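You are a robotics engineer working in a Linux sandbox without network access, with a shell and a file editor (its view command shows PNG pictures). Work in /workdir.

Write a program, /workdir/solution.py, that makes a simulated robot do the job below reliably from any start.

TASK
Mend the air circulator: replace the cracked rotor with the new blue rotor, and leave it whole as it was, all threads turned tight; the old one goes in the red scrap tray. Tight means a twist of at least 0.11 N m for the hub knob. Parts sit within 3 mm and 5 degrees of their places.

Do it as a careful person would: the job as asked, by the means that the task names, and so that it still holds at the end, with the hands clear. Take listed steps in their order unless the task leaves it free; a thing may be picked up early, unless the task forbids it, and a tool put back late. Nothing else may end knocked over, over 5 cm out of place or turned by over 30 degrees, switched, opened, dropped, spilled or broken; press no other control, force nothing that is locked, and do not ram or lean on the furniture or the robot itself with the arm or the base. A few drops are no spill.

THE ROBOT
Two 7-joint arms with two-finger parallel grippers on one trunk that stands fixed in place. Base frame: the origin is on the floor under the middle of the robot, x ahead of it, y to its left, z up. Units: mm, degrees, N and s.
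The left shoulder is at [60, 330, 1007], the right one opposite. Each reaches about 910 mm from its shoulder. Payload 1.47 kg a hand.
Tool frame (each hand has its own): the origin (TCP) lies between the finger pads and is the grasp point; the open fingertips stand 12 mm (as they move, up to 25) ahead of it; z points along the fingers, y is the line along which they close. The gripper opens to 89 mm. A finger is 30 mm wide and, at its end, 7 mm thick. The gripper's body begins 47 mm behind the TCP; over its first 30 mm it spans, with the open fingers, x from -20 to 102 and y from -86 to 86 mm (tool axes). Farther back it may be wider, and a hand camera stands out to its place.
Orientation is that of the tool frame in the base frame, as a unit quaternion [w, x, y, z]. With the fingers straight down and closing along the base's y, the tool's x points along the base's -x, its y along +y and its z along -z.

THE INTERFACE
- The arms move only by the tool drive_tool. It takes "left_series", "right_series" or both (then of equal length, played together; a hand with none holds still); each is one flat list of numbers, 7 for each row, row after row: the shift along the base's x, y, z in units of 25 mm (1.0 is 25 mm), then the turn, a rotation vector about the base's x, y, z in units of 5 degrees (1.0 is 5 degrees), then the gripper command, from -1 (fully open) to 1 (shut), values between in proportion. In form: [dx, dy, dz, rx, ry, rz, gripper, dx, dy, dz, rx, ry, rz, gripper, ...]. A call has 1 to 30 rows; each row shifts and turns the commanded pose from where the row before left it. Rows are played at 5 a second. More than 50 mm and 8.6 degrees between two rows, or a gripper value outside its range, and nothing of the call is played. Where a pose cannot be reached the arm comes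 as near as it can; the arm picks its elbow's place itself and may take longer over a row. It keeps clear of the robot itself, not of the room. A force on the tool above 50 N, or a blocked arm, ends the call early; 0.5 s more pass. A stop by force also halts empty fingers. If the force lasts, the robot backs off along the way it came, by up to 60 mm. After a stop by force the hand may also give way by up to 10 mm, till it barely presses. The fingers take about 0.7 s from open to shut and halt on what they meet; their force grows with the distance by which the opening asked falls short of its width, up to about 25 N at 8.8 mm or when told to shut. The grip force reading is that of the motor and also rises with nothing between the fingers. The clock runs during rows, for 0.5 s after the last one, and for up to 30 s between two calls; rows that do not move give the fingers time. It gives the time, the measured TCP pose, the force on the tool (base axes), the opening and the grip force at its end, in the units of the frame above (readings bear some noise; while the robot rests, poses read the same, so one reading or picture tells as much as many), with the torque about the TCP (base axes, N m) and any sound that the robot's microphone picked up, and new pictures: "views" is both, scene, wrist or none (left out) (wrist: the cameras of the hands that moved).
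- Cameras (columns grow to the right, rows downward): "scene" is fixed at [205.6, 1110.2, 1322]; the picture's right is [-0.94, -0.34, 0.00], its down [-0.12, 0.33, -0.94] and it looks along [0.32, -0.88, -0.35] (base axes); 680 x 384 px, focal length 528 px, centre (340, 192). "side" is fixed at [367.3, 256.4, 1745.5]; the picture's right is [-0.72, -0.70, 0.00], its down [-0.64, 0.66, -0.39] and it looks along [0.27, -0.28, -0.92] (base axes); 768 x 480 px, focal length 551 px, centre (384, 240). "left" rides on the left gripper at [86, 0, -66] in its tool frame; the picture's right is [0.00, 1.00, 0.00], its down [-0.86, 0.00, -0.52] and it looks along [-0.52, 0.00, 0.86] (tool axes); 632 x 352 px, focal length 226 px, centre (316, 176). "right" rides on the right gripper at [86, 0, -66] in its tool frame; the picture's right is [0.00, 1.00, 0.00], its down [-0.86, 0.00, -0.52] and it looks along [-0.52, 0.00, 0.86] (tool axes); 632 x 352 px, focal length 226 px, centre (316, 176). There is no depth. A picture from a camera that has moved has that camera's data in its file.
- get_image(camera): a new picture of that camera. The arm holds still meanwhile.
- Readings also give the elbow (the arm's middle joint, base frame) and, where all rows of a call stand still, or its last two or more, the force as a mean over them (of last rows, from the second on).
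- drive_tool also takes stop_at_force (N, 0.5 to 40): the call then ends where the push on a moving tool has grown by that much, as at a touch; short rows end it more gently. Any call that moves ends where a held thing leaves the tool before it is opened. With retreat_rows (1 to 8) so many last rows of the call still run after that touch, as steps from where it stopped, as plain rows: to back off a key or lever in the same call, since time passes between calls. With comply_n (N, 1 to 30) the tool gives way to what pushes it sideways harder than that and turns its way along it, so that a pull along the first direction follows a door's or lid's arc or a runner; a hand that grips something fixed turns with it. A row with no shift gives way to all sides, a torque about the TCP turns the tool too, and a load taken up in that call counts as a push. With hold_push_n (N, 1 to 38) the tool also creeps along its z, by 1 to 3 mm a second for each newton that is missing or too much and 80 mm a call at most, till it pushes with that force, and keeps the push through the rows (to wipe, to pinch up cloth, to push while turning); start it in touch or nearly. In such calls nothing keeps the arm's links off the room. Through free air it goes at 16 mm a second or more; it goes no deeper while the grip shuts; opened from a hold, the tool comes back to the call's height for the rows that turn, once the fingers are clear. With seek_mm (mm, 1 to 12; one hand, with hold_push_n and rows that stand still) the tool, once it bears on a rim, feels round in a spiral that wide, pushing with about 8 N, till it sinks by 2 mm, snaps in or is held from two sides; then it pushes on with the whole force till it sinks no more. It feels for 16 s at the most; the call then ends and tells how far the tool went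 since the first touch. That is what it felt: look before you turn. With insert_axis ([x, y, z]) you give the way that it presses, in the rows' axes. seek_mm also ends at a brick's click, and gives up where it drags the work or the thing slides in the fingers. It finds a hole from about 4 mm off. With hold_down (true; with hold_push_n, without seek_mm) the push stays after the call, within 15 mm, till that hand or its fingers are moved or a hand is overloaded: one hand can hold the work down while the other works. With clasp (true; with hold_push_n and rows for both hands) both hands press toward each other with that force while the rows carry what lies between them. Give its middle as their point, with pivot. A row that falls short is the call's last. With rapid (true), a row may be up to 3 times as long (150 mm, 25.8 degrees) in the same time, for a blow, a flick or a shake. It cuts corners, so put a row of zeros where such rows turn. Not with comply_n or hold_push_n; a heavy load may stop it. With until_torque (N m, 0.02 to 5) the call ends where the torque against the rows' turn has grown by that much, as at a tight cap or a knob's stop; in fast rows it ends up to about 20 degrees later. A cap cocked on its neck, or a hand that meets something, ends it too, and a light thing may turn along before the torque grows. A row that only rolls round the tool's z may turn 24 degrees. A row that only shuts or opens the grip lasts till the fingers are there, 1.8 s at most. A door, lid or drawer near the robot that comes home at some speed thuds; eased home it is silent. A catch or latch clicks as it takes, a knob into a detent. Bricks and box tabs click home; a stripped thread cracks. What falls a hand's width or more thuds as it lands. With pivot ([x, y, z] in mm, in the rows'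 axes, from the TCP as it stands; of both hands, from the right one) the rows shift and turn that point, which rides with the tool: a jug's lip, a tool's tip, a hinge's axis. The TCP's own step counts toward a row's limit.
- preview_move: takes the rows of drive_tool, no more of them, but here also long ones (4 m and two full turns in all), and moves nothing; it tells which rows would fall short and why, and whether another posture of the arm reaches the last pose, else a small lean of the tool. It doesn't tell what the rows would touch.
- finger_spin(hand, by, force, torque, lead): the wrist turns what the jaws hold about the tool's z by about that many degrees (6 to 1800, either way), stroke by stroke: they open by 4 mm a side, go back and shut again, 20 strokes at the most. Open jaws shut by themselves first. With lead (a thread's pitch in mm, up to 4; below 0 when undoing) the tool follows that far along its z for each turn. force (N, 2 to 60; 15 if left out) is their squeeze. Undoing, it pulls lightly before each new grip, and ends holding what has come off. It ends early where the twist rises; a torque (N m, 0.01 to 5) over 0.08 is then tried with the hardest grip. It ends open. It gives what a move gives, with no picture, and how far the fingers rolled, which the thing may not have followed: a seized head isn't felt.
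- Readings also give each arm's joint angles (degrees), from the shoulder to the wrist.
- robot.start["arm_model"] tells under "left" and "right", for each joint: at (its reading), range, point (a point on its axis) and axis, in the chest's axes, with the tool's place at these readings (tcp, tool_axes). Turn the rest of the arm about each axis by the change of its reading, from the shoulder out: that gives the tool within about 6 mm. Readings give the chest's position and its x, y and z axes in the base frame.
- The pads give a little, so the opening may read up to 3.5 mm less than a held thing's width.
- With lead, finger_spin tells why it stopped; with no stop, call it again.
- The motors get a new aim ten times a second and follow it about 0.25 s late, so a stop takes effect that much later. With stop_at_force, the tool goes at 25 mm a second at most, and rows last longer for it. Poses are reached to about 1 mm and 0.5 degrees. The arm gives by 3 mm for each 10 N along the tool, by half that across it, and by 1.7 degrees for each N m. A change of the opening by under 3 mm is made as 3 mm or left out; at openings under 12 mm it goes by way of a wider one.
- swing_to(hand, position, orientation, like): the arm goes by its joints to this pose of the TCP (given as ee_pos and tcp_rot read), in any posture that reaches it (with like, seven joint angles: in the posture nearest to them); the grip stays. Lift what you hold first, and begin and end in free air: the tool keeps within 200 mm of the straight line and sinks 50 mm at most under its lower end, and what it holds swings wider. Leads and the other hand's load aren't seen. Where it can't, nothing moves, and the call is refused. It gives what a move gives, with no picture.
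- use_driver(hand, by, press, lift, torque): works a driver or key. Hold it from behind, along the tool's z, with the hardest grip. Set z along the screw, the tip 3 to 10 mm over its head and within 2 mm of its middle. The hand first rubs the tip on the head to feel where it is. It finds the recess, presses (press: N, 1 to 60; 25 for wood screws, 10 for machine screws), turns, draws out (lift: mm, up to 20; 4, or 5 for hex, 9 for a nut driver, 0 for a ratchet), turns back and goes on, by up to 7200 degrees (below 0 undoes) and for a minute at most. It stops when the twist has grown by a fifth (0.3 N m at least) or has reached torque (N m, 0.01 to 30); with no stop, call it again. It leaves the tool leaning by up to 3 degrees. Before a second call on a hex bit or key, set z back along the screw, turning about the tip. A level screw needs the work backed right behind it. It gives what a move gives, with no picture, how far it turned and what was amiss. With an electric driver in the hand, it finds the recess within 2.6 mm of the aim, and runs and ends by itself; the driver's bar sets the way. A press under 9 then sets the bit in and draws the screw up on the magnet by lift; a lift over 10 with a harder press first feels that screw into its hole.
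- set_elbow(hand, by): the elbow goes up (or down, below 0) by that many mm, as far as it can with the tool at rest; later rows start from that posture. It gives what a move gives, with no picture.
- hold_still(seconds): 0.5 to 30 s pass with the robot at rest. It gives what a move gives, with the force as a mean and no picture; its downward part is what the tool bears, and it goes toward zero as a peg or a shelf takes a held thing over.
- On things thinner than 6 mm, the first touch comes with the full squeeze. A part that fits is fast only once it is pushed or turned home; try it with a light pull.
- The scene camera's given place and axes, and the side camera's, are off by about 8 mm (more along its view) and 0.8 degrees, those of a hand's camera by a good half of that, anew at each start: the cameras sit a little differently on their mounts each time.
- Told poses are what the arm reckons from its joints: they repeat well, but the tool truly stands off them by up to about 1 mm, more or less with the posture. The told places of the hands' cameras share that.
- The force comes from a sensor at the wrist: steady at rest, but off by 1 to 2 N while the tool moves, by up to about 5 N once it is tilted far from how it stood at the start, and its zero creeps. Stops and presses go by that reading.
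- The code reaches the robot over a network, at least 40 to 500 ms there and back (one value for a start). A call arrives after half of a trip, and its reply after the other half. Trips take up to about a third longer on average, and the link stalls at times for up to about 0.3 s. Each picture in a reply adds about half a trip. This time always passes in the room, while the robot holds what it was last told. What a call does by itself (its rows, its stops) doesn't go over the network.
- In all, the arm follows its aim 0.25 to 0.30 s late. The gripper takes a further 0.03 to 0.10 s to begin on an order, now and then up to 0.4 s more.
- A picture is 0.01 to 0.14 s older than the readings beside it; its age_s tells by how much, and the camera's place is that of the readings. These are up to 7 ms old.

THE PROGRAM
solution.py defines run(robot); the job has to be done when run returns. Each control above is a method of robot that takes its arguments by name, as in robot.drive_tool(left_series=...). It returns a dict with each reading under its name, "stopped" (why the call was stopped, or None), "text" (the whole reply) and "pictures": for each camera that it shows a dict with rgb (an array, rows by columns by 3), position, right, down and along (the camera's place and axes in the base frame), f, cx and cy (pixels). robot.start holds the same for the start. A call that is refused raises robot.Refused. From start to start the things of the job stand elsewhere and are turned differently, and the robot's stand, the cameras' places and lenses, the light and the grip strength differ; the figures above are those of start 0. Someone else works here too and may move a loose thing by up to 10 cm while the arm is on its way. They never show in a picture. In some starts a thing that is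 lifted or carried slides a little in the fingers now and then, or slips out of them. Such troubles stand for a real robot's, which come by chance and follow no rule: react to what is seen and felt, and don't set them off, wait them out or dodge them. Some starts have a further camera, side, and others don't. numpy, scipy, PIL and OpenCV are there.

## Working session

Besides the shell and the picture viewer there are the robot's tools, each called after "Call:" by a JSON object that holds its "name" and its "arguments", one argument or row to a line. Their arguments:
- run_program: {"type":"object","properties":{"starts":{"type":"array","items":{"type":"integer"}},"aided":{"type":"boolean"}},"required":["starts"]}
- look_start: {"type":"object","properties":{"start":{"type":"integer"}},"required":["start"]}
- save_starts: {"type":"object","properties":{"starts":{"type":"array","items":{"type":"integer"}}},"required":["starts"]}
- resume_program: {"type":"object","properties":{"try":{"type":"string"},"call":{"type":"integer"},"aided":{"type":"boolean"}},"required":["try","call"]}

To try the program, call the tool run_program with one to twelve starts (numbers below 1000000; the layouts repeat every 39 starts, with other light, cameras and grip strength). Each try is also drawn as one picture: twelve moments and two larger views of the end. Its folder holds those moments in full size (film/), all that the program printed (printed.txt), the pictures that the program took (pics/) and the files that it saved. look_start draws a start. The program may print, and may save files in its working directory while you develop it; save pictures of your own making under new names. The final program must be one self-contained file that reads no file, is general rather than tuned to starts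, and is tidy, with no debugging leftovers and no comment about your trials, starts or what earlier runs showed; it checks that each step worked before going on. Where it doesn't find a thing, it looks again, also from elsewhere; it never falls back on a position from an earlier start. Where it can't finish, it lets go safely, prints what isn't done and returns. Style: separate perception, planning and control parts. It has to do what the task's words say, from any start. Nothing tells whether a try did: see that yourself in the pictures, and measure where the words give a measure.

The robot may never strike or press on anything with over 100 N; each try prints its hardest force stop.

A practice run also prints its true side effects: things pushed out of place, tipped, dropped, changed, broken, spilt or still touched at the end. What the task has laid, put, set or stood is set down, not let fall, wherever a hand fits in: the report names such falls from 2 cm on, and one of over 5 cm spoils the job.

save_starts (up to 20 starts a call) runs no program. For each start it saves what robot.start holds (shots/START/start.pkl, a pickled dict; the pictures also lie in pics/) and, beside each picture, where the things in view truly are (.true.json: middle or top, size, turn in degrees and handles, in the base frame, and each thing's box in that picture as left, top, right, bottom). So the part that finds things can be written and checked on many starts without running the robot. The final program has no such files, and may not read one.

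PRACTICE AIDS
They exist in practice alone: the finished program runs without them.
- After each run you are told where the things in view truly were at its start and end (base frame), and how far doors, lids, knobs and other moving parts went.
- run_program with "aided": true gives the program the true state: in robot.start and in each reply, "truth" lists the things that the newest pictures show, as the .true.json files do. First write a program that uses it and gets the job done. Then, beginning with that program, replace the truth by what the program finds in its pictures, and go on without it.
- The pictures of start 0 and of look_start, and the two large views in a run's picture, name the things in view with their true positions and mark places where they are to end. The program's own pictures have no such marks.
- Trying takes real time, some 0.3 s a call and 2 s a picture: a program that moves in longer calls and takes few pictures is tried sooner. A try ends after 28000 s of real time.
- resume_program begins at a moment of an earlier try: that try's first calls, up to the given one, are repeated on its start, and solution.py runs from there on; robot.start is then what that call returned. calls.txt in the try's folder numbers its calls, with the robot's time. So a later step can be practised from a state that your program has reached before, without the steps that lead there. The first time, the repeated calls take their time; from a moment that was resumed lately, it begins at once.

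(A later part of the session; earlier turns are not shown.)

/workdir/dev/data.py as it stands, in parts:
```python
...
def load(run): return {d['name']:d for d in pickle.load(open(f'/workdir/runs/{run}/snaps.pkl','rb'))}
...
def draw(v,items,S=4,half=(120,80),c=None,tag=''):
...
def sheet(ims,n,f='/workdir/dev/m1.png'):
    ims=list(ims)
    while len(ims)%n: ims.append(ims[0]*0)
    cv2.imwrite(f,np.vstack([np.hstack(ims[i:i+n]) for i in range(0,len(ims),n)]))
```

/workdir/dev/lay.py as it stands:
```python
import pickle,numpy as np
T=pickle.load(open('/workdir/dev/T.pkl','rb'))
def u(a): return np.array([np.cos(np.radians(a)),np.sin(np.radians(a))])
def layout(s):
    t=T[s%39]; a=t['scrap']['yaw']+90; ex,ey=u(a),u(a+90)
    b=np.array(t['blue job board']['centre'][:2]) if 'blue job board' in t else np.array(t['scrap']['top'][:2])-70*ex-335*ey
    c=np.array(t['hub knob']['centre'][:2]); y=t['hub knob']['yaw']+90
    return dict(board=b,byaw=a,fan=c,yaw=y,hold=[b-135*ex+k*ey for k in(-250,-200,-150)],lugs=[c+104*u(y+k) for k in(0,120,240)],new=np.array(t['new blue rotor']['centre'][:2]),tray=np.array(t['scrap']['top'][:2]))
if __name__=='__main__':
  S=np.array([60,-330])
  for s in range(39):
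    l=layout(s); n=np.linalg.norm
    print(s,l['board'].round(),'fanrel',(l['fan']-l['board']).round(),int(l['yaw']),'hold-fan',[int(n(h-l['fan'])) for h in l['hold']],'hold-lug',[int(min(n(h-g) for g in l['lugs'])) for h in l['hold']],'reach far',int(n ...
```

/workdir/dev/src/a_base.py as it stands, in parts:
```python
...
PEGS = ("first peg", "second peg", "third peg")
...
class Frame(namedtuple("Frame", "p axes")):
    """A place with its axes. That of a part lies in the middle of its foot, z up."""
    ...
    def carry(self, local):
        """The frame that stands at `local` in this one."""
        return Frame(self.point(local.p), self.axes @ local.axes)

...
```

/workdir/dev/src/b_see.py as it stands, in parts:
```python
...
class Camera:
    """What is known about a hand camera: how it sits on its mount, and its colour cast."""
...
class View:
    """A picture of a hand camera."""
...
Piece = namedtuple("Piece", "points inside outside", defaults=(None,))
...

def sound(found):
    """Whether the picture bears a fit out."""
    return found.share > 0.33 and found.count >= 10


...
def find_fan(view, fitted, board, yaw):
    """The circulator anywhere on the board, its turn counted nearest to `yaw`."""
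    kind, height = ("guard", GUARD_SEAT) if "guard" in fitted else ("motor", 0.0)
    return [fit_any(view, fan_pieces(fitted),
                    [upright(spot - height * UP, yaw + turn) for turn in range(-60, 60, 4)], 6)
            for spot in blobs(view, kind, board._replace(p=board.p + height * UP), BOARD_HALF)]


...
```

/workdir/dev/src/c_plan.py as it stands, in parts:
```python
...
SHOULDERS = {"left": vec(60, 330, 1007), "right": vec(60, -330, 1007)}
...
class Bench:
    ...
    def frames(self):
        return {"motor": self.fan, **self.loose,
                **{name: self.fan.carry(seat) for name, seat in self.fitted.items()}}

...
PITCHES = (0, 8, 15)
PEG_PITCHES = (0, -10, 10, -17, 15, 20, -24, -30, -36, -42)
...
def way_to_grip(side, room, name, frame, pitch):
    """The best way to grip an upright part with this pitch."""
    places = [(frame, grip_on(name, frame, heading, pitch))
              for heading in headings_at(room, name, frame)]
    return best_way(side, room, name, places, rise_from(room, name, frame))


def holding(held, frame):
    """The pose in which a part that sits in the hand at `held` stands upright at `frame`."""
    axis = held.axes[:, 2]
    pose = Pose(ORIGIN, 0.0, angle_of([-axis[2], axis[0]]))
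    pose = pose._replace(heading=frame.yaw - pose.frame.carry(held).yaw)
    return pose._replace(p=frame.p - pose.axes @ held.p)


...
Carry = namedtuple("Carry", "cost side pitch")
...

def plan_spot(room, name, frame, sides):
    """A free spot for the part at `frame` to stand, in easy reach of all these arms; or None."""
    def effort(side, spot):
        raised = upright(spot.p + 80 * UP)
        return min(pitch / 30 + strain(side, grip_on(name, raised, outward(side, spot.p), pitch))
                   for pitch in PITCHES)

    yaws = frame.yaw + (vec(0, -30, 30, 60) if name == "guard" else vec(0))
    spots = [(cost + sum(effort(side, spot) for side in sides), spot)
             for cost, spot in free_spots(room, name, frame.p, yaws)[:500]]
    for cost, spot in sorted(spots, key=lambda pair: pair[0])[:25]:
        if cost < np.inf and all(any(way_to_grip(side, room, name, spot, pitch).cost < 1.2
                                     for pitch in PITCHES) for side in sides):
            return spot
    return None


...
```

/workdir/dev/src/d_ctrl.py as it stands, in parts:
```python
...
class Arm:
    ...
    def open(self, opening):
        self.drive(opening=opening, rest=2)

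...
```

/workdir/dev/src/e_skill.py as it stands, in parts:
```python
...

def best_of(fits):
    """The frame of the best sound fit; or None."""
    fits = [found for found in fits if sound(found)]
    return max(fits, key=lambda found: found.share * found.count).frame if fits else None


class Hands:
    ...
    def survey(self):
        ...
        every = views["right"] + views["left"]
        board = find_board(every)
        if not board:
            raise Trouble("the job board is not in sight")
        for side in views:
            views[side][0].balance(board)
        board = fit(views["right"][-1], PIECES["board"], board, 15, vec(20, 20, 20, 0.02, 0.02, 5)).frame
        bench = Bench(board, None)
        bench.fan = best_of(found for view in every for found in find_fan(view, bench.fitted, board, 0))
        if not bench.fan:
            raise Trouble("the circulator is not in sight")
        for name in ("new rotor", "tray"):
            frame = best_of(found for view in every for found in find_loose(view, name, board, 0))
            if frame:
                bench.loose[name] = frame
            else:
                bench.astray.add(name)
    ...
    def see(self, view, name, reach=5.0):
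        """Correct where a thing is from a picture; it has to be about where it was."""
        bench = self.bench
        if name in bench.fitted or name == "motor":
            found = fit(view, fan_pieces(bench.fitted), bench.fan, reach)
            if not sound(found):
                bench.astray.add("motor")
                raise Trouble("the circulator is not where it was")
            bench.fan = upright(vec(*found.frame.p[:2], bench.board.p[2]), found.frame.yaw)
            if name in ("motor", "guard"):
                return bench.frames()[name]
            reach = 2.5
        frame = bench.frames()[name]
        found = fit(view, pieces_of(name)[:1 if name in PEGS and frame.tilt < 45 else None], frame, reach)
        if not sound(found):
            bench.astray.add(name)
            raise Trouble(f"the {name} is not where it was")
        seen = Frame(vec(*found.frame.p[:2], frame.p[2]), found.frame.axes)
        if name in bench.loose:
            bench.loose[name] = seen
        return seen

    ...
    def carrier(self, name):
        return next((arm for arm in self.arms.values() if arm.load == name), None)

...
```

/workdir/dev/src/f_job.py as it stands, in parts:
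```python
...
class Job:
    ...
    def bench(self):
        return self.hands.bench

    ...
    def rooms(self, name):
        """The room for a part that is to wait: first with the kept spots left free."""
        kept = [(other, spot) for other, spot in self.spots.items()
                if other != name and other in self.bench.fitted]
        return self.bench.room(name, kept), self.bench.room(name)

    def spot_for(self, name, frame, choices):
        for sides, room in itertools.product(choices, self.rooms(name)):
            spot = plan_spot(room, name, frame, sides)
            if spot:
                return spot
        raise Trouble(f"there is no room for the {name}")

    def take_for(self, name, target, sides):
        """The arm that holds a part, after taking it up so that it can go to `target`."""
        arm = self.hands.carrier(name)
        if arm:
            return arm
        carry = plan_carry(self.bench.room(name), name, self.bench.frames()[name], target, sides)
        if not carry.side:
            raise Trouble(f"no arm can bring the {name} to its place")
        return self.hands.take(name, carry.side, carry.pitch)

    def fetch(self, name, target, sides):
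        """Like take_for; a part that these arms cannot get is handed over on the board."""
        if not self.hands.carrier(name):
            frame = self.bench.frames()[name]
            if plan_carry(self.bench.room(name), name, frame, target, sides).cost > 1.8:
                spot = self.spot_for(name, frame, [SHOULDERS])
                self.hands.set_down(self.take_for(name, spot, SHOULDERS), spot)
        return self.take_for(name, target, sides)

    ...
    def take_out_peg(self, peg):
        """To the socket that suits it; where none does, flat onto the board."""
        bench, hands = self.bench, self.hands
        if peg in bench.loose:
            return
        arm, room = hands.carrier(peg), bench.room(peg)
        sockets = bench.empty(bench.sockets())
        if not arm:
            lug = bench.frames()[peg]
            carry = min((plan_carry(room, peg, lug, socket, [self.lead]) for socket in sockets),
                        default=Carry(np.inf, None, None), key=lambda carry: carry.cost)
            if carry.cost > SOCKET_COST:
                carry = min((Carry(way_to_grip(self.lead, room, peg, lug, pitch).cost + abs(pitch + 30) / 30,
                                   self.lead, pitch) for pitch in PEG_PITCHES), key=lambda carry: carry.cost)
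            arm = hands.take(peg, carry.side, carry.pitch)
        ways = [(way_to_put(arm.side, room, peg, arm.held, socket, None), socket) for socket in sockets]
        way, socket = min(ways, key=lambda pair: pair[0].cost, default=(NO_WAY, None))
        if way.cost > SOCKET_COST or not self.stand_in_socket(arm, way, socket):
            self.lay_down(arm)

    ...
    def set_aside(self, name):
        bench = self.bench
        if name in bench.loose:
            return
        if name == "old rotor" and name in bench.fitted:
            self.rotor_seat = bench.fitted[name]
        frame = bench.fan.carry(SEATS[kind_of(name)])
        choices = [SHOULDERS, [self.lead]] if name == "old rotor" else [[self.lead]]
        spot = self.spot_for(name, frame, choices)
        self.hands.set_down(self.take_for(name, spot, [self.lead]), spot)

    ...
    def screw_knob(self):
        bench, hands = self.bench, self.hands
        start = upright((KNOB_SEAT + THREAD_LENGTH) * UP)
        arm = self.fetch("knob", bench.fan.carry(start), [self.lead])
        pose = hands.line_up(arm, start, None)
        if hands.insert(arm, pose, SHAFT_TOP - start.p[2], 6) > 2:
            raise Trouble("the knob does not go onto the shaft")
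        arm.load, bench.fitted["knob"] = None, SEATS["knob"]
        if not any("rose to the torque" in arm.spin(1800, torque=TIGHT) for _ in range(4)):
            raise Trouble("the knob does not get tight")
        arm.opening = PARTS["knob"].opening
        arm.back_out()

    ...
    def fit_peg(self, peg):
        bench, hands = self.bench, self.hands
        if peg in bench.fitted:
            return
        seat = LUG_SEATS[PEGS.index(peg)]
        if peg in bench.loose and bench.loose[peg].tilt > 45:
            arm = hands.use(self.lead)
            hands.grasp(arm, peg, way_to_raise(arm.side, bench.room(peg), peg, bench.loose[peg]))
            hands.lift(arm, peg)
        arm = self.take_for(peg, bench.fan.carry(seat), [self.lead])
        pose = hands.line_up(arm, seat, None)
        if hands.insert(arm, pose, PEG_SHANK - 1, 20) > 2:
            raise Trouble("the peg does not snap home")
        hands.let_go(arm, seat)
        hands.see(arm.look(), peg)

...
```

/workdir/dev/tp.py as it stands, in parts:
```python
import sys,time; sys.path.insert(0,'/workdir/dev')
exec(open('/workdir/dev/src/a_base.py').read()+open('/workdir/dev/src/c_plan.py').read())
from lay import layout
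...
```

```bash
cd /workdir; cut -c1-260 runs/024_start39/log.txt | tail -n 150; cat runs/024_start39/printed.txt | head -30
```

```text
   0.0 ===== find the things
   4.0 r swing<survey<find_things<st  [430.0, -250.6, 1129.5] [-0.0, 35.0] F [0.0, 1.0, 1.0] w 88.8 
   4.0 LOOK 0 survey<find_things<st
   7.7 l swing<survey<find_things<st  [379.9, 380.6, 1129.9] [0.0, 35.0] F [-0.0, -1.0, -0.0] w 88.8 
   7.7 LOOK 1 survey<find_things<st
   9.9 r swing<survey<find_things<st  [429.6, -49.8, 1129.8] [-0.0, 35.0] F [0.0, 0.0, 1.0] w 88.8 
   9.9 LOOK 2 survey<find_things<st
   9.9    fit board survey<find_things 0.61/123 moved [6.6, 6.2, -2.2] 0.9 
   9.9    fit fan fit_any<find_fan 0.42/112 moved [1.1, -0.2, 0.2] 0.4 err [6.9, 0.6, -0.0] yaw -0.6 tilt 0.0/0
   9.9    fit fan fit_any<find_fan 0.45/122 moved [1.1, -3.1, -0.5] 0.4 err [6.9, -0.3, -0.7] yaw -0.6 tilt 0.0/0
   9.9    fit new rotor fit_any<find_loose 0.73/141 moved [-3.5, 2.0, 0.7] 1.8 err [5.2, 5.3, 0.5] yaw 0.2 tilt 0.0/0
   9.9    fit new rotor fit_any<find_loose 0.80/149 moved [-3.2, 1.2, 0.6] 1.8 err [5.5, 2.5, 0.4] yaw 0.2 tilt 0.0/0
   9.9    fit new rotor fit_any<find_loose 0.81/151 moved [0.7, -2.5, 0.7] 1.7 err [-0.6, 1.0, 0.5] yaw 0.3 tilt 0.0/0
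   9.9    fit tray fit_any<find_loose 0.65/94 moved [-5.7, -3.0, 0.3] 0.9 
   9.9    fit tray fit_any<find_loose 0.58/81 moved [-5.7, -3.0, -0.4] 0.9 
   9.9    fit tray fit_any<find_loose 0.69/95 moved [-5.0, 1.2, 0.4] 0.5 
  14.8 l drive<move<travel<park  [380.0, 479.4, 1110.4] [-0.0, 25.0] F [0.0, -1.0, -0.0] w 88.8 
  17.3 r drive<move<travel<views_round  [623.4, -192.6, 1003.6] [14.0, 28.0] F [-0.0, 1.0, 1.0] w 88.8 
  17.3 LOOK 3 views_round<calibrate_at_fan<survey
  20.5 r drive<move<travel<views_round  [677.6, -192.6, 1014.5] [89.0, 10.0] F [0.0, 0.0, 0.0] w 88.8 
  20.5 LOOK 4 views_round<calibrate_at_fan<survey
  23.6 r drive<move<travel<views_round  [645.2, -187.8, 1015.7] [159.0, 5.0] F [-0.0, -0.0, -0.0] w 88.8 
  23.6 LOOK 5 views_round<calibrate_at_fan<survey
  30.4 r drive<move<travel<views_round  [669.9, -167.0, 1015.1] [-61.0, 10.0] F [0.0, -0.0, 1.0] w 88.8 
  30.4 LOOK 6 views_round<calibrate_at_fan<survey
  33.4 r drive<move<travel<views_round  [643.4, -187.1, 1016.0] [229.0, 5.0] F [-0.0, -1.0, -0.0] w 88.8 
  34.4 r drive<move<travel<views_round  [645.2, -186.6, 1014.9] [229.0, 5.0] F [-0.0, -0.0, 0.0] w 88.8 
  34.4 LOOK 7 views_round<calibrate_at_fan<survey
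  34.4 CAL [-4.36, 4.46, 2.1, -0.21, 0.52, 0.09] [[670.7, -176.8, 742.0], [499.7, -266.6, 742.5]] [0.69, 0.59, 0.54, 0.59, 0.54, 0.43, 0.46, 0.93, 0.88, 0.95, 0.94, 0.81, 1.0, 0.9]
  34.4 ===== take out the third peg
  45.3 r drive<move<travel<grasp  [615.4, -261.7, 937.3] [51.0, -10.0] F [-0.0, -1.0, 1.0] w 30.9 
  47.4 r drive<grasp<take<take_out_peg {'stop_at_force': 8} [615.5, -262.1, 907.1] [51.0, -10.0] F [-0.0, -0.0, 1.0] w 30.9 
  47.4 LOOK 8 grasp<take<take_out_peg
  47.4    fit fan see<grasp 0.55/83 moved [0.1, -0.0, 0.4] 0.1 err [-0.2, 1.4, 0.4] yaw -0.5 tilt 0.0/0
  47.4    fit peg see<grasp 0.67/34 moved [-0.5, -0.6, 0.0] 0.3 err [-0.0, 0.8, 0.0] tilt 0.0/0
  48.8 r drive<move<grasp<take  [614.8, -262.2, 907.7] [51.0, -10.0] F [-0.0, -0.0, 0.0] w 30.9 
  50.7 r drive<grasp<take<take_out_peg {'stop_at_force': 5} [614.8, -262.1, 886.5] [51.0, -10.0] F [-0.0, -1.0, 1.0] w 30.9 
  52.8 r drive<shut<grasp<take  [614.9, -262.3, 886.5] [51.0, -10.0] F [-1.0, -1.0, 2.0] w 18.9 
  54.3 r drive<lift<take<take_out_peg {'stop_at_force': 16} [615.0, -262.6, 905.6] [51.0, -10.0] F [-0.0, -1.0, 0.0] w 18.9 ['heard: pop']
  56.0 r drive<back_out<travel<arrive  [614.1, -261.7, 967.9] [51.0, -10.0] F [-0.0, -1.0, 0.0] w 18.9 
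  59.2 r drive<move<travel<arrive  [501.1, -316.4, 838.5] [0.0, -10.0] F [-0.0, -0.0, 0.0] w 18.9 
  59.2 LOOK 9 see_held<stand_in_socket<take_out_peg
  59.2    fit peg fit_held<see_held 0.04/2 moved [2.0, -0.1, -0.4] 1.4 err [1.4, 0.4, -0.4] tilt 1.6/2
  59.2    fit socket stand_in_socket<take_out_peg 0.98/42 moved [0.5, -0.2, -0.1] 2.5 
  60.5 r drive<move<hover<stand_in_socket  [502.5, -316.5, 809.6] [0.0, -10.0] F [-0.0, -0.0, 1.0] w 18.9 
  61.5 r drive<move<insert<stand_in_socket  [501.8, -317.1, 807.0] [0.0, -10.0] F [-0.0, -0.0, 0.0] w 18.9 
  62.4 r drive<move<insert<stand_in_socket  [501.4, -317.0, 808.1] [0.0, -10.0] F [-0.0, -0.0, 0.0] w 18.9 
  65.7 r drive<insert<stand_in_socket<take_out_peg {'stop_at_force': 4} [501.7, -316.9, 788.4] [0.0, -10.0] F [-0.0, -1.0, 1.0] w 18.9 ['stopped in row 12 (right hand): TOUCH']
  67.0 r drive<open<let_go<stand_in_socket  [501.7, -316.9, 788.4] [0.0, -10.0] F [-0.0, -0.0, 0.0] w 30.9 
  68.0 r drive<move<let_go<stand_in_socket  [502.3, -316.8, 814.3] [0.0, -10.0] F [-0.0, -0.0, 1.0] w 30.9 
  68.0 LOOK 10 stand_in_socket<take_out_peg<st
  68.0    fit peg see<stand_in_socket 0.52/26 moved [-0.1, 0.4, -0.1] 2.3 err [0.2, 0.6, -0.0] tilt 0.0/0
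  68.0 ===== take out the second peg
  70.9 r drive<back_out<recover<attempt  [501.5, -316.7, 969.2] [0.0, -10.0] F [-0.0, -0.0, -0.0] w 30.9 
  74.8 r drive<move<travel<grasp  [625.7, -86.3, 936.2] [-57.0, -10.0] F [-0.0, 0.0, 0.0] w 30.9 
  77.1 r drive<grasp<take<take_out_peg {'stop_at_force': 8} [626.4, -86.3, 906.5] [-57.0, -10.0] F [-0.0, 0.0, 0.0] w 30.9 
  77.1 LOOK 11 grasp<take<take_out_peg
  77.1    fit fan see<grasp 0.46/69 moved [-0.3, 0.1, -0.0] 0.1 err [0.5, 1.5, -0.0] yaw 0.5 tilt 0.0/0
  77.1    fit peg see<grasp 0.47/24 moved [-1.8, 2.4, 0.4] 0.1 err [-1.6, 3.8, 0.4] tilt 0.0/0
  79.1 r drive<move<grasp<take  [624.6, -83.8, 905.6] [-57.0, -10.0] F [-0.0, 0.0, 0.0] w 30.9 
  81.1 r drive<grasp<take<take_out_peg {'stop_at_force': 5} [624.4, -83.9, 885.1] [-58.0, -10.0] F [-0.0, 0.0, 0.0] w 30.9 
  82.4 r drive<shut<grasp<take  [624.2, -84.0, 885.2] [-58.0, -10.0] F [-1.0, -0.0, 0.0] w 18.9 
  84.2 r drive<lift<take<take_out_peg {'stop_at_force': 16} [624.2, -84.1, 906.9] [-58.0, -10.0] F [-0.0, -0.0, 0.0] w 18.9 ['heard: pop']
  85.9 r drive<back_out<travel<arrive  [624.0, -83.1, 968.4] [-58.0, -10.0] F [-0.0, 0.0, -0.0] w 18.9 
  88.8 r drive<move<travel<arrive  [502.0, -268.7, 837.9] [-30.0, -10.0] F [-0.0, -0.0, 0.0] w 18.9 
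  88.8 LOOK 12 see_held<stand_in_socket<take_out_peg
  88.8    fit peg fit_held<see_held 0.10/5 moved [4.0, -2.1, -1.3] 0.3 err [1.3, -0.2, -0.5] tilt 0.8/0
  88.8    fit socket stand_in_socket<take_out_peg 0.91/39 moved [0.3, -0.1, -0.1] 0.6 
  90.1 r drive<move<hover<stand_in_socket  [502.9, -267.9, 808.2] [-30.0, -10.0] F [-0.0, 0.0, 0.0] w 18.9 
  91.0 r drive<move<insert<stand_in_socket  [502.2, -268.1, 806.4] [-30.0, -10.0] F [-0.0, -0.0, 0.0] w 18.9 
  92.8 r drive<insert<stand_in_socket<take_out_peg {'stop_at_force': 4} [502.2, -267.9, 801.0] [-30.0, -10.0] F [-1.0, -0.0, 1.0] w 18.9 ['stopped in row 5 (right hand): TOUCH']
 103.5 r drive<press<insert<stand_in_socket {'hold_push_n': 8, 'seek_mm': 4} [497.8, -266.9, 787.3] [-30.0, -10.0] F [1.0, 0.0, 0.0] w 18.9 ['the right tool went since the first touch: [-4.8, 1.2, -13.3]', 'stopped in row 8 (right hand): it sank and bears agai
 104.9 r drive<open<let_go<stand_in_socket  [497.8, -266.9, 787.3] [-30.0, -10.0] F [-0.0, 0.0, 0.0] w 30.3 
 105.8 r drive<move<let_go<stand_in_socket  [498.1, -267.1, 813.1] [-30.0, -10.0] F [-1.0, -0.0, 0.0] w 30.3 
 105.8 LOOK 13 stand_in_socket<take_out_peg<st
 105.8    fit peg see<stand_in_socket 0.59/30 moved [-1.0, 0.1, -0.1] 1.8 err [-0.1, 1.4, -0.1] tilt 0.0/0
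 105.8 ===== take out the first peg
 108.7 r drive<back_out<recover<attempt  [502.8, -268.3, 967.0] [-30.0, -10.0] F [-0.0, -0.0, 0.0] w 30.3 
 111.8 r drive<move<travel<grasp  [768.4, -182.8, 935.5] [-4.0, 20.0] F [0.0, 0.0, 1.0] w 30.3 
 113.8 r drive<grasp<take<take_out_peg {'stop_at_force': 8} [768.5, -182.7, 906.3] [-4.0, 20.0] F [-0.0, 0.0, 1.0] w 30.3 
 113.8 LOOK 14 grasp<take<take_out_peg
 113.8    fit fan see<grasp 0.62/69 moved [-0.5, -0.9, 0.2] 0.2 err [-0.1, 0.7, 0.2] yaw 0.7 tilt 0.0/0
 113.8    fit peg see<grasp 0.62/28 moved [-0.1, -0.2, 0.0] 1.6 err [-0.3, 1.3, 0.0] tilt 0.0/0
 115.0 r drive<move<grasp<take  [767.7, -183.0, 906.2] [-4.0, 20.0] F [-0.0, 0.0, 1.0] w 30.3 
 117.0 r drive<grasp<take<take_out_peg {'stop_at_force': 5} [767.9, -183.3, 885.3] [-4.0, 20.0] F [-0.0, 0.0, 1.0] w 30.3 
 118.5 r drive<shut<grasp<take  [767.8, -183.5, 885.2] [-4.0, 20.0] F [0.0, -1.0, 1.0] w 18.9 
 120.2 r drive<lift<take<take_out_peg {'stop_at_force': 16} [767.2, -183.4, 906.5] [-3.0, 20.0] F [-0.0, -1.0, 1.0] w 18.9 ['heard: pop']
 121.8 r drive<back_out<travel<arrive  [767.4, -182.7, 968.6] [-3.0, 20.0] F [-0.0, 0.0, 0.0] w 18.9 
 126.1 r drive<move<travel<arrive  [502.0, -222.0, 838.7] [105.0, 20.0] F [-0.0, 1.0, -0.0] w 18.9 
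 126.1 LOOK 15 see_held<stand_in_socket<take_out_peg
 126.1    fit peg fit_held<see_held 0.41/17 moved [-0.2, 0.4, -0.2] 1.0 err [0.3, 0.1, 0.3] tilt 0.9/1
 126.1    fit socket stand_in_socket<take_out_peg 0.86/19 moved [0.3, -0.6, 0.0] 0.7 
 127.4 r drive<move<hover<stand_in_socket  [502.6, -223.7, 809.0] [105.0, 21.0] F [-0.0, 1.0, -0.0] w 18.9 
 128.3 r drive<move<hover<stand_in_socket  [501.8, -223.9, 807.3] [105.0, 21.0] F [-0.0, 1.0, 0.0] w 18.9 
 129.2 r drive<move<hover<stand_in_socket  [502.8, -223.5, 807.3] [105.0, 21.0] F [-0.0, 1.0, -0.0] w 18.9 
 130.2 r drive<move<insert<stand_in_socket  [502.7, -223.5, 807.2] [105.0, 21.0] F [-0.0, 1.0, -0.0] w 18.9 
 132.3 r drive<insert<stand_in_socket<take_out_peg {'stop_at_force': 4} [502.6, -224.2, 798.0] [105.0, 21.0] F [-0.0, 1.0, -0.0] w 18.9 ['stopped in row 7 (right hand): TOUCH']
 134.6 r drive<press<insert<stand_in_socket {'hold_push_n': 8, 'comply_n': 2} [503.3, -224.2, 786.8] [105.0, 21.0] F [-4.0, 0.0, 8.0] w 18.9 
 136.4 r drive<open<let_go<stand_in_socket  [503.2, -224.3, 787.1] [105.0, 21.0] F [-0.0, 1.0, 0.0] w 30.9 
 137.3 r drive<move<let_go<stand_in_socket  [502.3, -224.4, 809.5] [105.0, 21.0] F [-0.0, 1.0, -0.0] w 30.9 
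 138.2 r drive<move<let_go<stand_in_socket  [503.6, -223.4, 813.0] [105.0, 21.0] F [-0.0, 1.0, 0.0] w 30.9 
 138.2 LOOK 16 stand_in_socket<take_out_peg<st
 138.2    fit peg see<stand_in_socket 0.58/25 moved [0.6, 0.1, 0.0] 1.2 err [0.4, 1.0, 0.1] tilt 0.0/0
 138.2 ===== take off the guard
 141.1 r drive<back_out<recover<attempt  [502.5, -223.2, 967.6] [105.0, 21.0] F [-0.0, 1.0, -0.0] w 30.9 
 143.3 r drive<move<travel<grasp  [670.4, -178.0, 991.5] [56.0, 0.0] F [-0.0, -1.0, 1.0] w 61.5 
 146.7 r drive<grasp<take<take_for {'stop_at_force': 8} [670.4, -177.2, 935.1] [57.0, 0.0] F [-0.0, -0.0, 1.0] w 61.5 
 146.7 LOOK 17 grasp<take<take_for
 146.7    fit fan see<grasp 0.60/248 moved [0.3, 0.9, 0.5] 0.4 err [0.2, 1.5, 0.5] yaw 0.3 tilt 0.0/0
 147.9 r drive<move<grasp<take  [670.6, -175.9, 935.2] [57.0, 0.0] F [-0.0, -0.0, 1.0] w 61.5 
 149.7 r drive<grasp<take<take_for {'stop_at_force': 5} [670.4, -175.9, 918.8] [57.0, 0.0] F [-0.0, -0.0, 1.0] w 61.5 
 151.6 r drive<shut<grasp<take  [670.4, -176.0, 919.2] [57.0, 0.0] F [-0.0, -0.0, 0.0] w 45.6 
 154.1 r drive<lift<take<take_for {'stop_at_force': 16} [669.8, -175.9, 961.6] [57.0, 0.0] F [-0.0, -0.0, -1.0] w 45.6 
 155.2 r drive<back_out<travel<arrive  [669.8, -176.0, 991.1] [57.0, 0.0] F [-0.0, -0.0, -1.0] w 45.6 
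 158.3 r drive<move<travel<arrive  [698.4, -415.8, 858.3] [57.0, 0.0] F [-0.0, -0.0, -1.0] w 45.6 
 158.3 LOOK 18 see_held<set_down<set_aside
 158.3    fit guard fit_held<see_held 0.61/242 moved [-0.4, 0.4, -0.6] 0.3 err [0.6, 1.1, -0.1] yaw -0.1 tilt 0.2/0
 160.4 r drive<move<set_down<set_aside  [699.3, -416.0, 829.3] [57.0, 0.0] F [-0.0, -0.0, -1.0] w 45.6 
 162.8 r drive<lower<set_down<set_aside {'stop_at_force': 3.0} [699.3, -416.2, 811.1] [57.0, 0.0] F [-1.0, -0.0, 1.0] w 45.6 ['stopped in row 8 (right hand): TOUCH']
 164.8 r drive<open<let_go<set_down  [698.1, -416.8, 810.0] [57.0, 0.0] F [-0.0, -0.0, 0.0] w 62.1 
 165.9 r drive<move<let_go<set_down  [698.0, -416.3, 836.6] [57.0, 0.0] F [-0.0, -0.0, 1.0] w 62.1 
 165.9 LOOK 19 set_down<set_aside<st
 165.9    fit guard see<set_down 0.62/250 moved [0.6, 0.3, 0.3] 0.2 err [0.3, 1.1, 0.3] yaw -0.1 tilt 0.0/0
 165.9 ===== unscrew the knob
 168.6 r drive<back_out<recover<attempt  [698.0, -416.4, 970.1] [57.0, 0.0] F [-0.0, -0.0, 0.0] w 62.1 
 171.6 r drive<move<travel<grasp  [670.1, -179.0, 944.7] [15.0, -0.0] F [-0.0, -0.0, 0.0] w 44.1 
 173.3 r drive<move<travel<grasp  [670.8, -174.6, 946.2] [15.0, 0.0] F [-0.0, -0.0, 1.0] w 44.1 
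 174.2 r drive<move<travel<grasp  [670.1, -175.7, 945.8] [15.0, -0.0] F [-0.0, -0.0, 1.0] w 44.1 
 176.1 r drive<grasp<unscrew_knob<st {'stop_at_force': 8} [670.1, -176.0, 915.4] [14.0, -0.0] F [-0.0, -0.0, 1.0] w 44.1 
 176.1 LOOK 20 grasp<unscrew_knob<st
 176.1    fit motor see<grasp 0.79/196 moved [-0.2, -0.2, 0.4] 0.3 err [0.1, 1.2, 0.4] yaw -0.0 tilt 0.0/0
 176.1    fit knob see<grasp 0.41/28 moved [-0.6, -0.4, 0.1] 2.5 err [-0.4, 0.8, 0.1] tilt 0.0/0
 177.4 r drive<move<grasp<unscrew_knob  [669.2, -176.3, 915.2] [14.0, -0.0] F [-0.0, -0.0, 1.0] w 44.1 
 179.4 r drive<grasp<unscrew_knob<st {'stop_at_force': 5} [668.9, -176.6, 890.9] [14.0, -0.0] F [-0.0, -0.0, 0.0] w 44.1 
 180.7 r drive<shut<grasp<unscrew_knob  [669.8, -177.7, 891.7] [14.0, -0.0] F [0.0, -3.0, 1.0] w 27.3 
 245.8 r spin<unscrew_knob<st<attempt {'by': -1800, 'force': 25, 'lead': -1.5} [670.1, -177.4, 895.3] [194.0, 0.0] F [-0.0, -0.0, 1.0] w 41.1 ['fingers rolled: -900.0', 'strokes: 6']
 321.0 r spin<unscrew_knob<st<attempt {'by': -1800, 'force': 25, 'lead': -1.5} [669.5, -177.7, 899.3] [184.0, -0.0] F [-0.0, -0.0, 1.0] w 41.1 ['fingers rolled: -890.0', 'strokes: 6']
 366.1 r spin<unscrew_knob<st<attempt {'by': -1800, 'force': 25, 'lead': -1.5} [670.2, -178.2, 906.2] [184.0, -0.0] F [-0.0, 0.0, 0.0] w 26.7 ['fingers rolled: -540.0', 'strokes: 4', 'stopped: it has come off its thread and is still held']
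 367.8 r drive<lift<unscrew_knob<st {'stop_at_force': 16} [670.1, -178.0, 930.7] [184.0, -0.0] F [-0.0, -0.0, 0.0] w 26.7 
 367.8 !!!!! the right hand cannot get the knob to its place
 369.2 r drive<back_out<recover<attempt  [670.0, -177.5, 960.7] [184.0, -0.0] F [-0.0, -0.0, 0.0] w 26.7 
 369.2 !!!!! the right hand cannot get the knob to its place
 369.2 !!!!! the right hand cannot get the knob to its place
 369.2 !!!!! the right hand cannot get the knob to its place
 369.2 !!!!! the right hand cannot get the knob to its place
 369.2 !!!!! the right hand cannot get the knob to its place
 369.2 ===== clear the hands
 376.6 r drive<move<travel<park  [379.2, -449.0, 1109.5] [0.0, 25.0] F [-0.0, 1.0, 1.0] w 26.7 
unscrew the knob: the right hand cannot get the knob to its place
unscrew the knob: the right hand cannot get the knob to its place
unscrew the knob: the right hand cannot get the knob to its place
unscrew the knob: the right hand cannot get the knob to its place
unscrew the knob: the right hand cannot get the knob to its place
unscrew the knob: the right hand cannot get the knob to its place
Not done: unscrew the knob; take off the old rotor; fit the new rotor; screw the knob tight; fit the guard; press home the first peg; press home the second peg; press home the third peg; put the old rotor in the scrap tray
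```

```bash
cd /workdir; cat dev/data.py; cat dev/tp2.py | head -60; cat dev/build.sh; cut -c1-200 runs/024_start46/log.txt | head -40
```

```text
import pickle,glob,sys,time
sys.path.insert(0,'/workdir/dev')
exec(''.join(open(f).read() for f in sorted(glob.glob('/workdir/dev/src/[a-z]_*.py'))))
np.set_printoptions(precision=2,suppress=True,linewidth=170)
S22=[46,47,54,57,61,67,75,79,95,98,118,130]
def load(run): return {d['name']:d for d in pickle.load(open(f'/workdir/runs/{run}/snaps.pkl','rb'))}
def truth(L):
    t={x['name']:x for d in L.values() for x in d['truth']}; sc=t['scrap']; a=sc['yaw']+90
    f=lambda n: upright(vec(*t[n]['centre'][:2],742),t[n]['yaw']+90)
    return dict(fan=f('cracked rotor'),new=f('new blue rotor'),board=upright(vec(*sc['top'][:2],742)-70*bearing(a)-335*bearing(a+90),a),tray=vec(*sc['top'][:2],742))
def views(L):
    cams={'left':Camera(),'right':Camera()}
    return cams,{n:View(d,cams[d['side']],Frame(*d['tool']),d['width']) for n,d in L.items()}
def fan_pieces(): return placed(PIECES['guard'],upright(GUARD_SEAT*UP))+[p for g in LUGS for p in placed(PIECES['peg'],upright(g+PEG_SEAT*UP))]
def draw(v,items,S=4,half=(120,80),c=None,tag=''):
    c=v.project(items[0][1].point(items[0][0][0].points.mean(0))) if c is None else c
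    x0=int(np.clip(c[0]-half[0],0,632-2*half[0])); y0=int(np.clip(c[1]-half[1],0,352-2*half[1]))
    im=cv2.resize(v.rgb[y0:y0+2*half[1],x0:x0+2*half[0],::-1].astype(np.uint8),None,fx=S,fy=S,interpolation=cv2.INTER_CUBIC)
    px=lambda q:(int((q[0]-x0+.5)*S),int((q[1]-y0+.5)*S))
    for pieces,fr in items:
        for p in pieces:
            for q in outline(v,p,fr)[1]: cv2.circle(im,px(q),0,(0,0,255),2)
        for q in find_edges(v,pieces,fr,2).pixels: cv2.circle(im,px(q),0,(0,255,255),2)
    cv2.putText(im,tag,(5,22),0,.7,(0,255,255),2)
    return im
def sheet(ims,n,f='/workdir/dev/m1.png'):
    ims=list(ims)
    while len(ims)%n: ims.append(ims[0]*0)
    cv2.imwrite(f,np.vstack([np.hstack(ims[i:i+n]) for i in range(0,len(ims),n)]))
from data import *
from lay import layout
def bench(s):
    l=layout(s); z=742.; B=Bench(upright(vec(*l['board'],z),l['byaw']),upright(vec(*l['fan'],z),l['yaw']))
    B.loose={'new rotor':upright(vec(*l['new'],z)),'tray':upright(vec(*l['tray'],z),l['byaw']),**{f'{i} socket':upright(vec(*h,z)) for i,h in enumerate(l['hold'])}}
    return B
if __name__=='__main__':
  for s in eval(sys.argv[1]):
    B=bench(s); t0=time.time(); loc=lambda f:None if f is None else B.board.local(f.p)[:2].round().astype(int).tolist(); c=lambda k:f'{k.cost:.1f}{(k.side or "-")[0]}{k.pitch}'
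    for n,k in zip(PEGS,B.sockets()): B.remove(n); B.loose[n]=k
    tray=B.loose['tray'].carry(upright(4*UP)); seat=B.frames()['old rotor']; g0=B.frames()['guard']
    room=B.room('guard'); B2=bench(s); B2.fitted={}
    direct=plan_carry(B2.room(),'old rotor',seat,tray,['left'])
    h=plan_spot(room,'old rotor',B.fan,['left','right'])
    g=plan_spot(B.room('guard',[('rotor',h)] if h else []),'guard',B.fan,['right']); g2=plan_spot(room,'guard',B.fan,['right'])
    out=f'{s} direct {c(direct)} hand {loc(h)} guard {loc(g)} {loc(g2)}'
    g=g or g2
    if g:
        out+=' '+c(plan_carry(room,'guard',g0,g,['right'])); B.remove('guard'); B.loose['guard']=g; k=plan_spot(B.room('knob',[('rotor',h)] if h else []),'knob',B.fan,['right']); out+=f' knob {loc(k)}'
        B.fitted={}; out+=' new '+c(plan_carry(B.room('new rotor'),'new rotor',B.loose['new rotor'],seat,['right','left']))
    B=bench(s); bed=plan_bed(B.room(None,[('guard',g)]),'first peg',B.fan.p,'right'); out+=f' bed {loc(bed)} {bed and round(foot_heading(bed))}'
    print(out,round(time.time()-t0,1))
cd /workdir; cat dev/src/[a-z]_*.py "$@" > solution.py
   0.0 ===== find the things
   3.6 r swing<survey<find_things<st  [430.0, -250.0, 1129.8] [-0.0, 35.0] F [0.0, 0.0, 0.0] w 88.7 
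   3.6 LOOK 0 survey<find_things<st
   7.3 l swing<survey<find_things<st  [379.5, 379.8, 1129.4] [0.0, 35.0] F [0.0, -0.0, 0.0] w 88.7 
   7.3 LOOK 1 survey<find_things<st
   9.8 r swing<survey<find_things<st  [430.3, -49.7, 1129.7] [0.0, 35.0] F [-0.0, 0.0, 0.0] w 88.7 
   9.8 LOOK 2 survey<find_things<st
   9.8    fit board survey<find_things 0.72/119 moved [9.6, 7.1, 0.2] 1.0 
   9.8 !!!!! the circulator is not in sight
  14.7 r swing<survey<find_things<st  [429.9, -250.4, 1129.1] [-0.0, 35.0] F [-0.0, 1.0, -0.0] w 88.7 
  14.7 LOOK 3 survey<find_things<st
  16.2 l swing<survey<find_things<st  [379.9, 380.1, 1129.9] [0.0, 35.0] F [-0.0, -0.0, -0.0] w 88.7 
  16.2 LOOK 4 survey<find_things<st
  18.6 r swing<survey<find_things<st  [429.8, -49.5, 1130.1] [-0.0, 35.0] F [0.0, -0.0, 0.0] w 88.7 
  18.6 LOOK 5 survey<find_things<st
  18.6    fit board survey<find_things 0.72/118 moved [9.7, 7.2, 0.5] 1.0 
  18.6    fit fan fit_any<find_fan 0.31/73 moved [1.3, -3.8, 0.5] 1.7 err [4.8, -2.7, -9.0] yaw 0.7 tilt 0.0/0
  18.6    fit fan fit_any<find_fan 0.32/76 moved [-0.8, -1.8, 0.5] 1.8 err [4.7, -2.7, -9.0] yaw 0.8 tilt 0.0/0
  18.6 !!!!! the circulator is not in sight
  23.5 r swing<survey<find_things<st  [430.3, -249.8, 1130.1] [0.0, 35.0] F [-0.0, 0.0, 0.0] w 88.7 
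  23.5 LOOK 6 survey<find_things<st
  25.0 l swing<survey<find_things<st  [380.0, 380.1, 1129.9] [0.0, 35.0] F [-0.0, 0.0, 0.0] w 88.7 
  25.0 LOOK 7 survey<find_things<st
  27.3 r swing<survey<find_things<st  [429.6, -49.6, 1129.8] [-0.0, 35.0] F [-0.0, -0.0, 0.0] w 88.7 
  27.3 LOOK 8 survey<find_things<st
  27.3    fit board survey<find_things 0.73/119 moved [9.4, 7.1, 0.3] 1.0 
  27.3    fit fan fit_any<find_fan 0.31/77 moved [-0.4, -2.1, 0.4] 1.6 err [4.7, -3.1, -9.3] yaw 0.6 tilt 0.0/0
  27.3 !!!!! the circulator is not in sight
  32.5 r swing<survey<find_things<st  [430.0, -249.7, 1129.7] [-0.0, 35.0] F [-0.0, 0.0, 0.0] w 88.7 
  32.5 LOOK 9 survey<find_things<st
  34.0 l swing<survey<find_things<st  [380.0, 380.6, 1129.9] [0.0, 35.0] F [-1.0, 0.0, -0.0] w 88.7 
  34.0 LOOK 10 survey<find_things<st
  36.2 r swing<survey<find_things<st  [430.3, -49.4, 1130.0] [0.0, 35.0] F [0.0, 0.0, 0.0] w 88.7 
  36.2 LOOK 11 survey<find_things<st
  36.2    fit board survey<find_things 0.69/113 moved [9.6, 7.3, 0.4] 0.9 
  36.2 !!!!! the circulator is not in sight
  41.1 r swing<survey<find_things<st  [430.0, -249.5, 1129.5] [0.0, 35.0] F [0.0, 0.0, 0.0] w 88.7 
  41.1 LOOK 12 survey<find_things<st
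  42.5 l swing<survey<find_things<st  [380.1, 380.1, 1129.8] [0.0, 35.0] F [-0.0, 0.0, -0.0] w 88.7 
  42.5 LOOK 13 survey<find_things<st
```

```bash
cd /workdir; cat > dev/sh.py <<'E'
# usage: sh.py run idx,idx.. [scale] [full] : draws logged views with their fits
from data import *
def getviews(run):
    S=pickle.load(open(f'/workdir/runs/{run}/snaps.pkl','rb')); V=[]
    for d in S:
        c=Camera(); c.mount=d['mount']; c.cast=d['cast']; V.append(View(d,c,Frame(*d['tool']),d['width']))
    return S,V
if __name__=='__main__':
    ims=[]
    for spec in sys.argv[1].split('+'):
        run,idx=spec.split(':'); S,V=getviews(run)
        for i in eval('['+idx+']'):
            d,v=S[i],V[i]
            items=[([Piece(*p) for p in f[1]],Frame(*f[2])) for f in d['fits'] if f[0]!='board' and not('find_' in f[6] and f[4]<.3)]
            if len(sys.argv)>2 and sys.argv[2]=='full': ims.append(draw(v,items,1,(316,176),c=(316,176),tag=f'{run[-4:]} {i}'))
            else: ims.append(draw(v,items,int(sys.argv[2]) if len(sys.argv)>2 else 3,(80,60),c=(316,215),tag=f'{run[-4:]} {i}'))
    sheet(ims,int(sys.argv[3]) if len(sys.argv)>3 else 3)
E
cd dev; python sh.py 024_start46:3,4,5 full 2; cp m1.png m2.png; python sh.py 024_start39:8,9,11,12,15,20 3 3
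```

```text
(no output)
```

View /workdir/dev/m2.png

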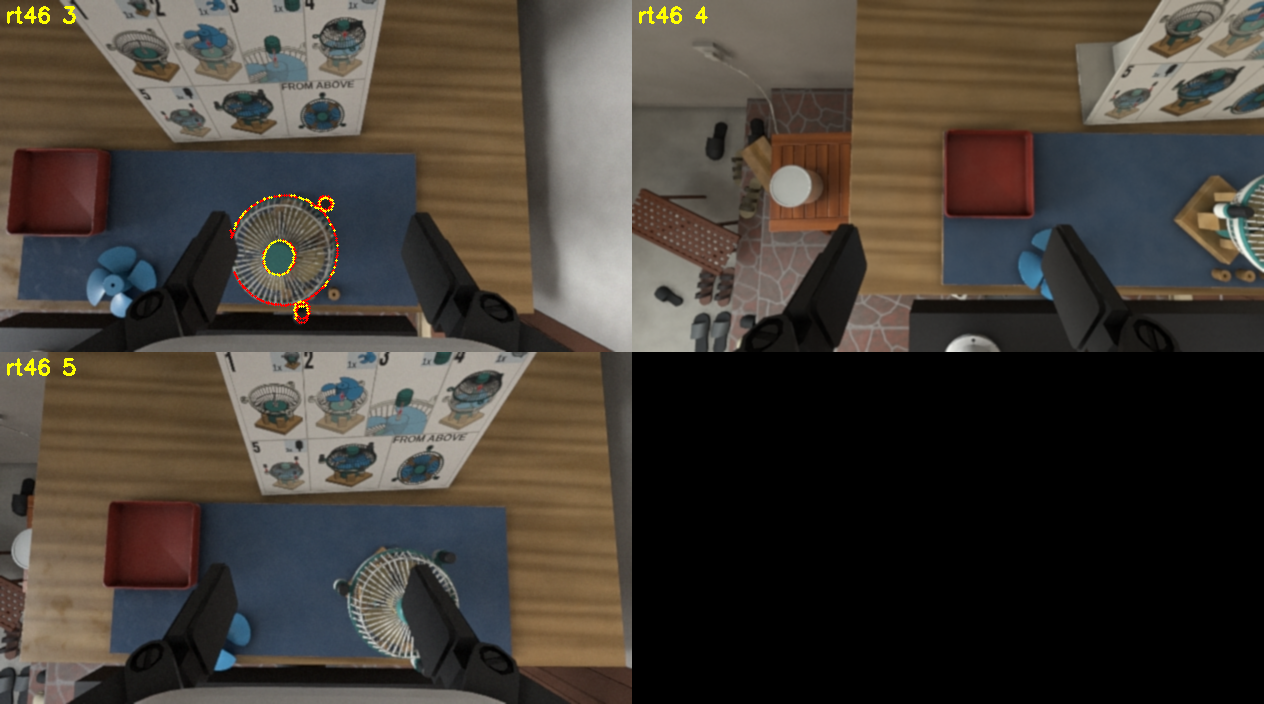

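View /workdir/dev/m1.png

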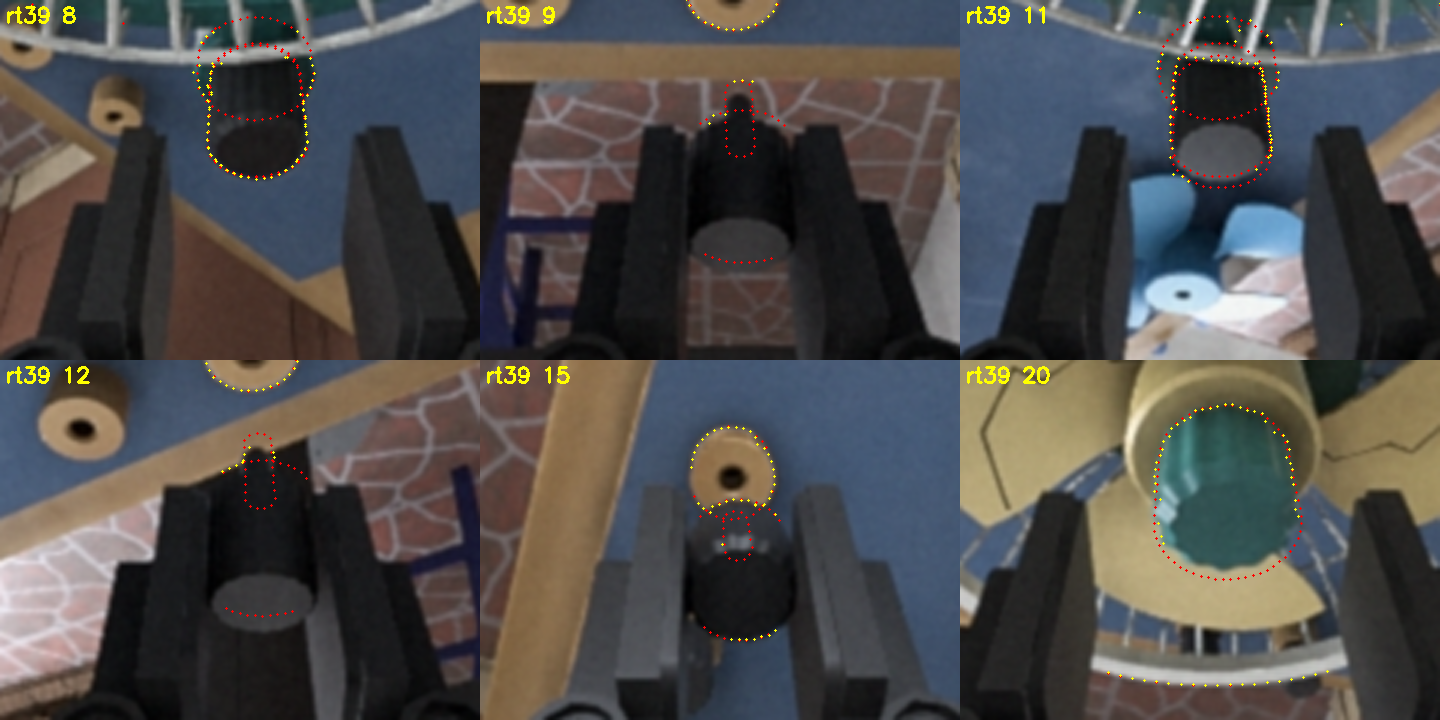

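```bash
cd /workdir/dev; cat > ed.py <<'E'
import re
def sub(f,a,b,n=1):
    p='/workdir/dev/src/'+f; s=open(p).read()
    assert s.count(a)==n,(f,a[:60],s.count(a)); open(p,'w').write(s.replace(a,b))
def func(f,name,new):
    """replace def name (top-level or method) by new text"""
    p='/workdir/dev/src/'+f; L=open(p).read().split('\n')
    i=[k for k,l in enumerate(L) if re.match(rf'\s*def {name}\(',l)]; assert len(i)==1,(name,i); i=i[0]
    ind=len(L[i])-len(L[i].lstrip()); j=i+1
    while j<len(L) and (not L[j].strip() or len(L[j])-len(L[j].lstrip())>ind): j+=1
    while not L[j-1].strip(): j-=1
    new=new.strip('\n').split('\n') if new.strip() else []
    if not new:
        while j<len(L) and not L[j].strip(): j+=1
    open(p,'w').write('\n'.join(L[:i]+new+L[j:]))
E
python - <<'E'
from ed import *
func('c_plan.py','plan_carry','''
def plan_carry(room, name, source, target, sides, pitches=PITCHES):
    """The arm and pitch with which a part goes best from one place to another."""
    best = Carry(np.inf, None, None)
    for side, pitch in itertools.product(sides, pitches):
        cost = abs(pitch) / 60
        for frame in (target, source):
            if cost < best.cost:
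                cost += way_to_grip(side, room, name, frame, pitch).cost
        if cost < best.cost:
            best = Carry(cost, side, pitch)
    return best
''')
sub('c_plan.py','def plan_spot(room, name, frame, sides):','def plan_spot(room, name, frame, sides, pitches=PITCHES):')
sub('c_plan.py','''                   for pitch in PITCHES)
''','''                   for pitch in pitches)
''')
sub('c_plan.py','for pitch in PITCHES) for side in sides)','for pitch in pitches) for side in sides)')
sub('f_job.py','''    def spot_for(self, name, frame, choices):
        for sides, room in itertools.product(choices, self.rooms(name)):
            spot = plan_spot(room, name, frame, sides)''','''    def spot_for(self, name, frame, choices, pitches):
        for sides, room in itertools.product(choices, self.rooms(name)):
            spot = plan_spot(room, name, frame, sides, pitches)''')
sub('f_job.py','def take_for(self, name, target, sides):','def take_for(self, name, target, sides, pitches=PITCHES):')
sub('f_job.py','self.bench.frames()[name], target, sides)','self.bench.frames()[name], target, sides, pitches)')
sub('f_job.py','def fetch(self, name, target, sides):','def fetch(self, name, target, sides, pitches=PITCHES):')
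sub('f_job.py','name, frame, target, sides).cost > 1.8','name, frame, target, sides, pitches).cost > 1.8')
sub('f_job.py','self.spot_for(name, frame, [SHOULDERS])','self.spot_for(name, frame, [SHOULDERS], pitches)')
sub('f_job.py','return self.take_for(name, target, sides)','return self.take_for(name, target, sides, pitches)')
sub('f_job.py','plan_carry(room, peg, lug, socket, [self.lead])','plan_carry(room, peg, lug, socket, [self.lead], PEG_PITCHES)')
sub('f_job.py','''        spot = self.spot_for(name, frame, choices)
''','''        arm = self.hands.carrier(name)
        spot = self.spot_for(name, frame, choices, [holding(arm.held, frame).pitch] if arm else PITCHES)
''')
sub('f_job.py','self.fetch("knob", bench.fan.carry(start), [self.lead])','self.fetch("knob", bench.fan.carry(start), [self.lead], [0])')
sub('f_job.py','self.take_for(peg, bench.fan.carry(seat), [self.lead])','self.take_for(peg, bench.fan.carry(seat), [self.lead], PEG_PITCHES)')
sub('e_skill.py','''def best_of(fits):
    """The frame of the best sound fit; or None."""
    fits = [found for found in fits if sound(found)]''','''def best_of(fits, share=0.33):
    """The frame of the best sound fit; or None."""
    fits = [found for found in fits if sound(found, share)]''')
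sub('b_see.py','''def sound(found):
    """Whether the picture bears a fit out."""
    return found.share > 0.33 and''','''def sound(found, share=0.33):
    """Whether the picture bears a fit out."""
    return found.share > share and''')
sub('e_skill.py','best_of(found for view in every for found in find_fan(view, bench.fitted, board, 0))','best_of((found for view in every for found in find_fan(view, bench.fitted, board, 0)), 0.2)')
sub('e_skill.py','''            if name in ("motor", "guard"):
                return bench.frames()[name]
            reach = 2.5
''','''            if name in ("motor", "guard") + PEGS:
                return bench.frames()[name]
            reach = 2.5
''')
E
sh build.sh dev/dbg.py
```

```text
(no output)
```

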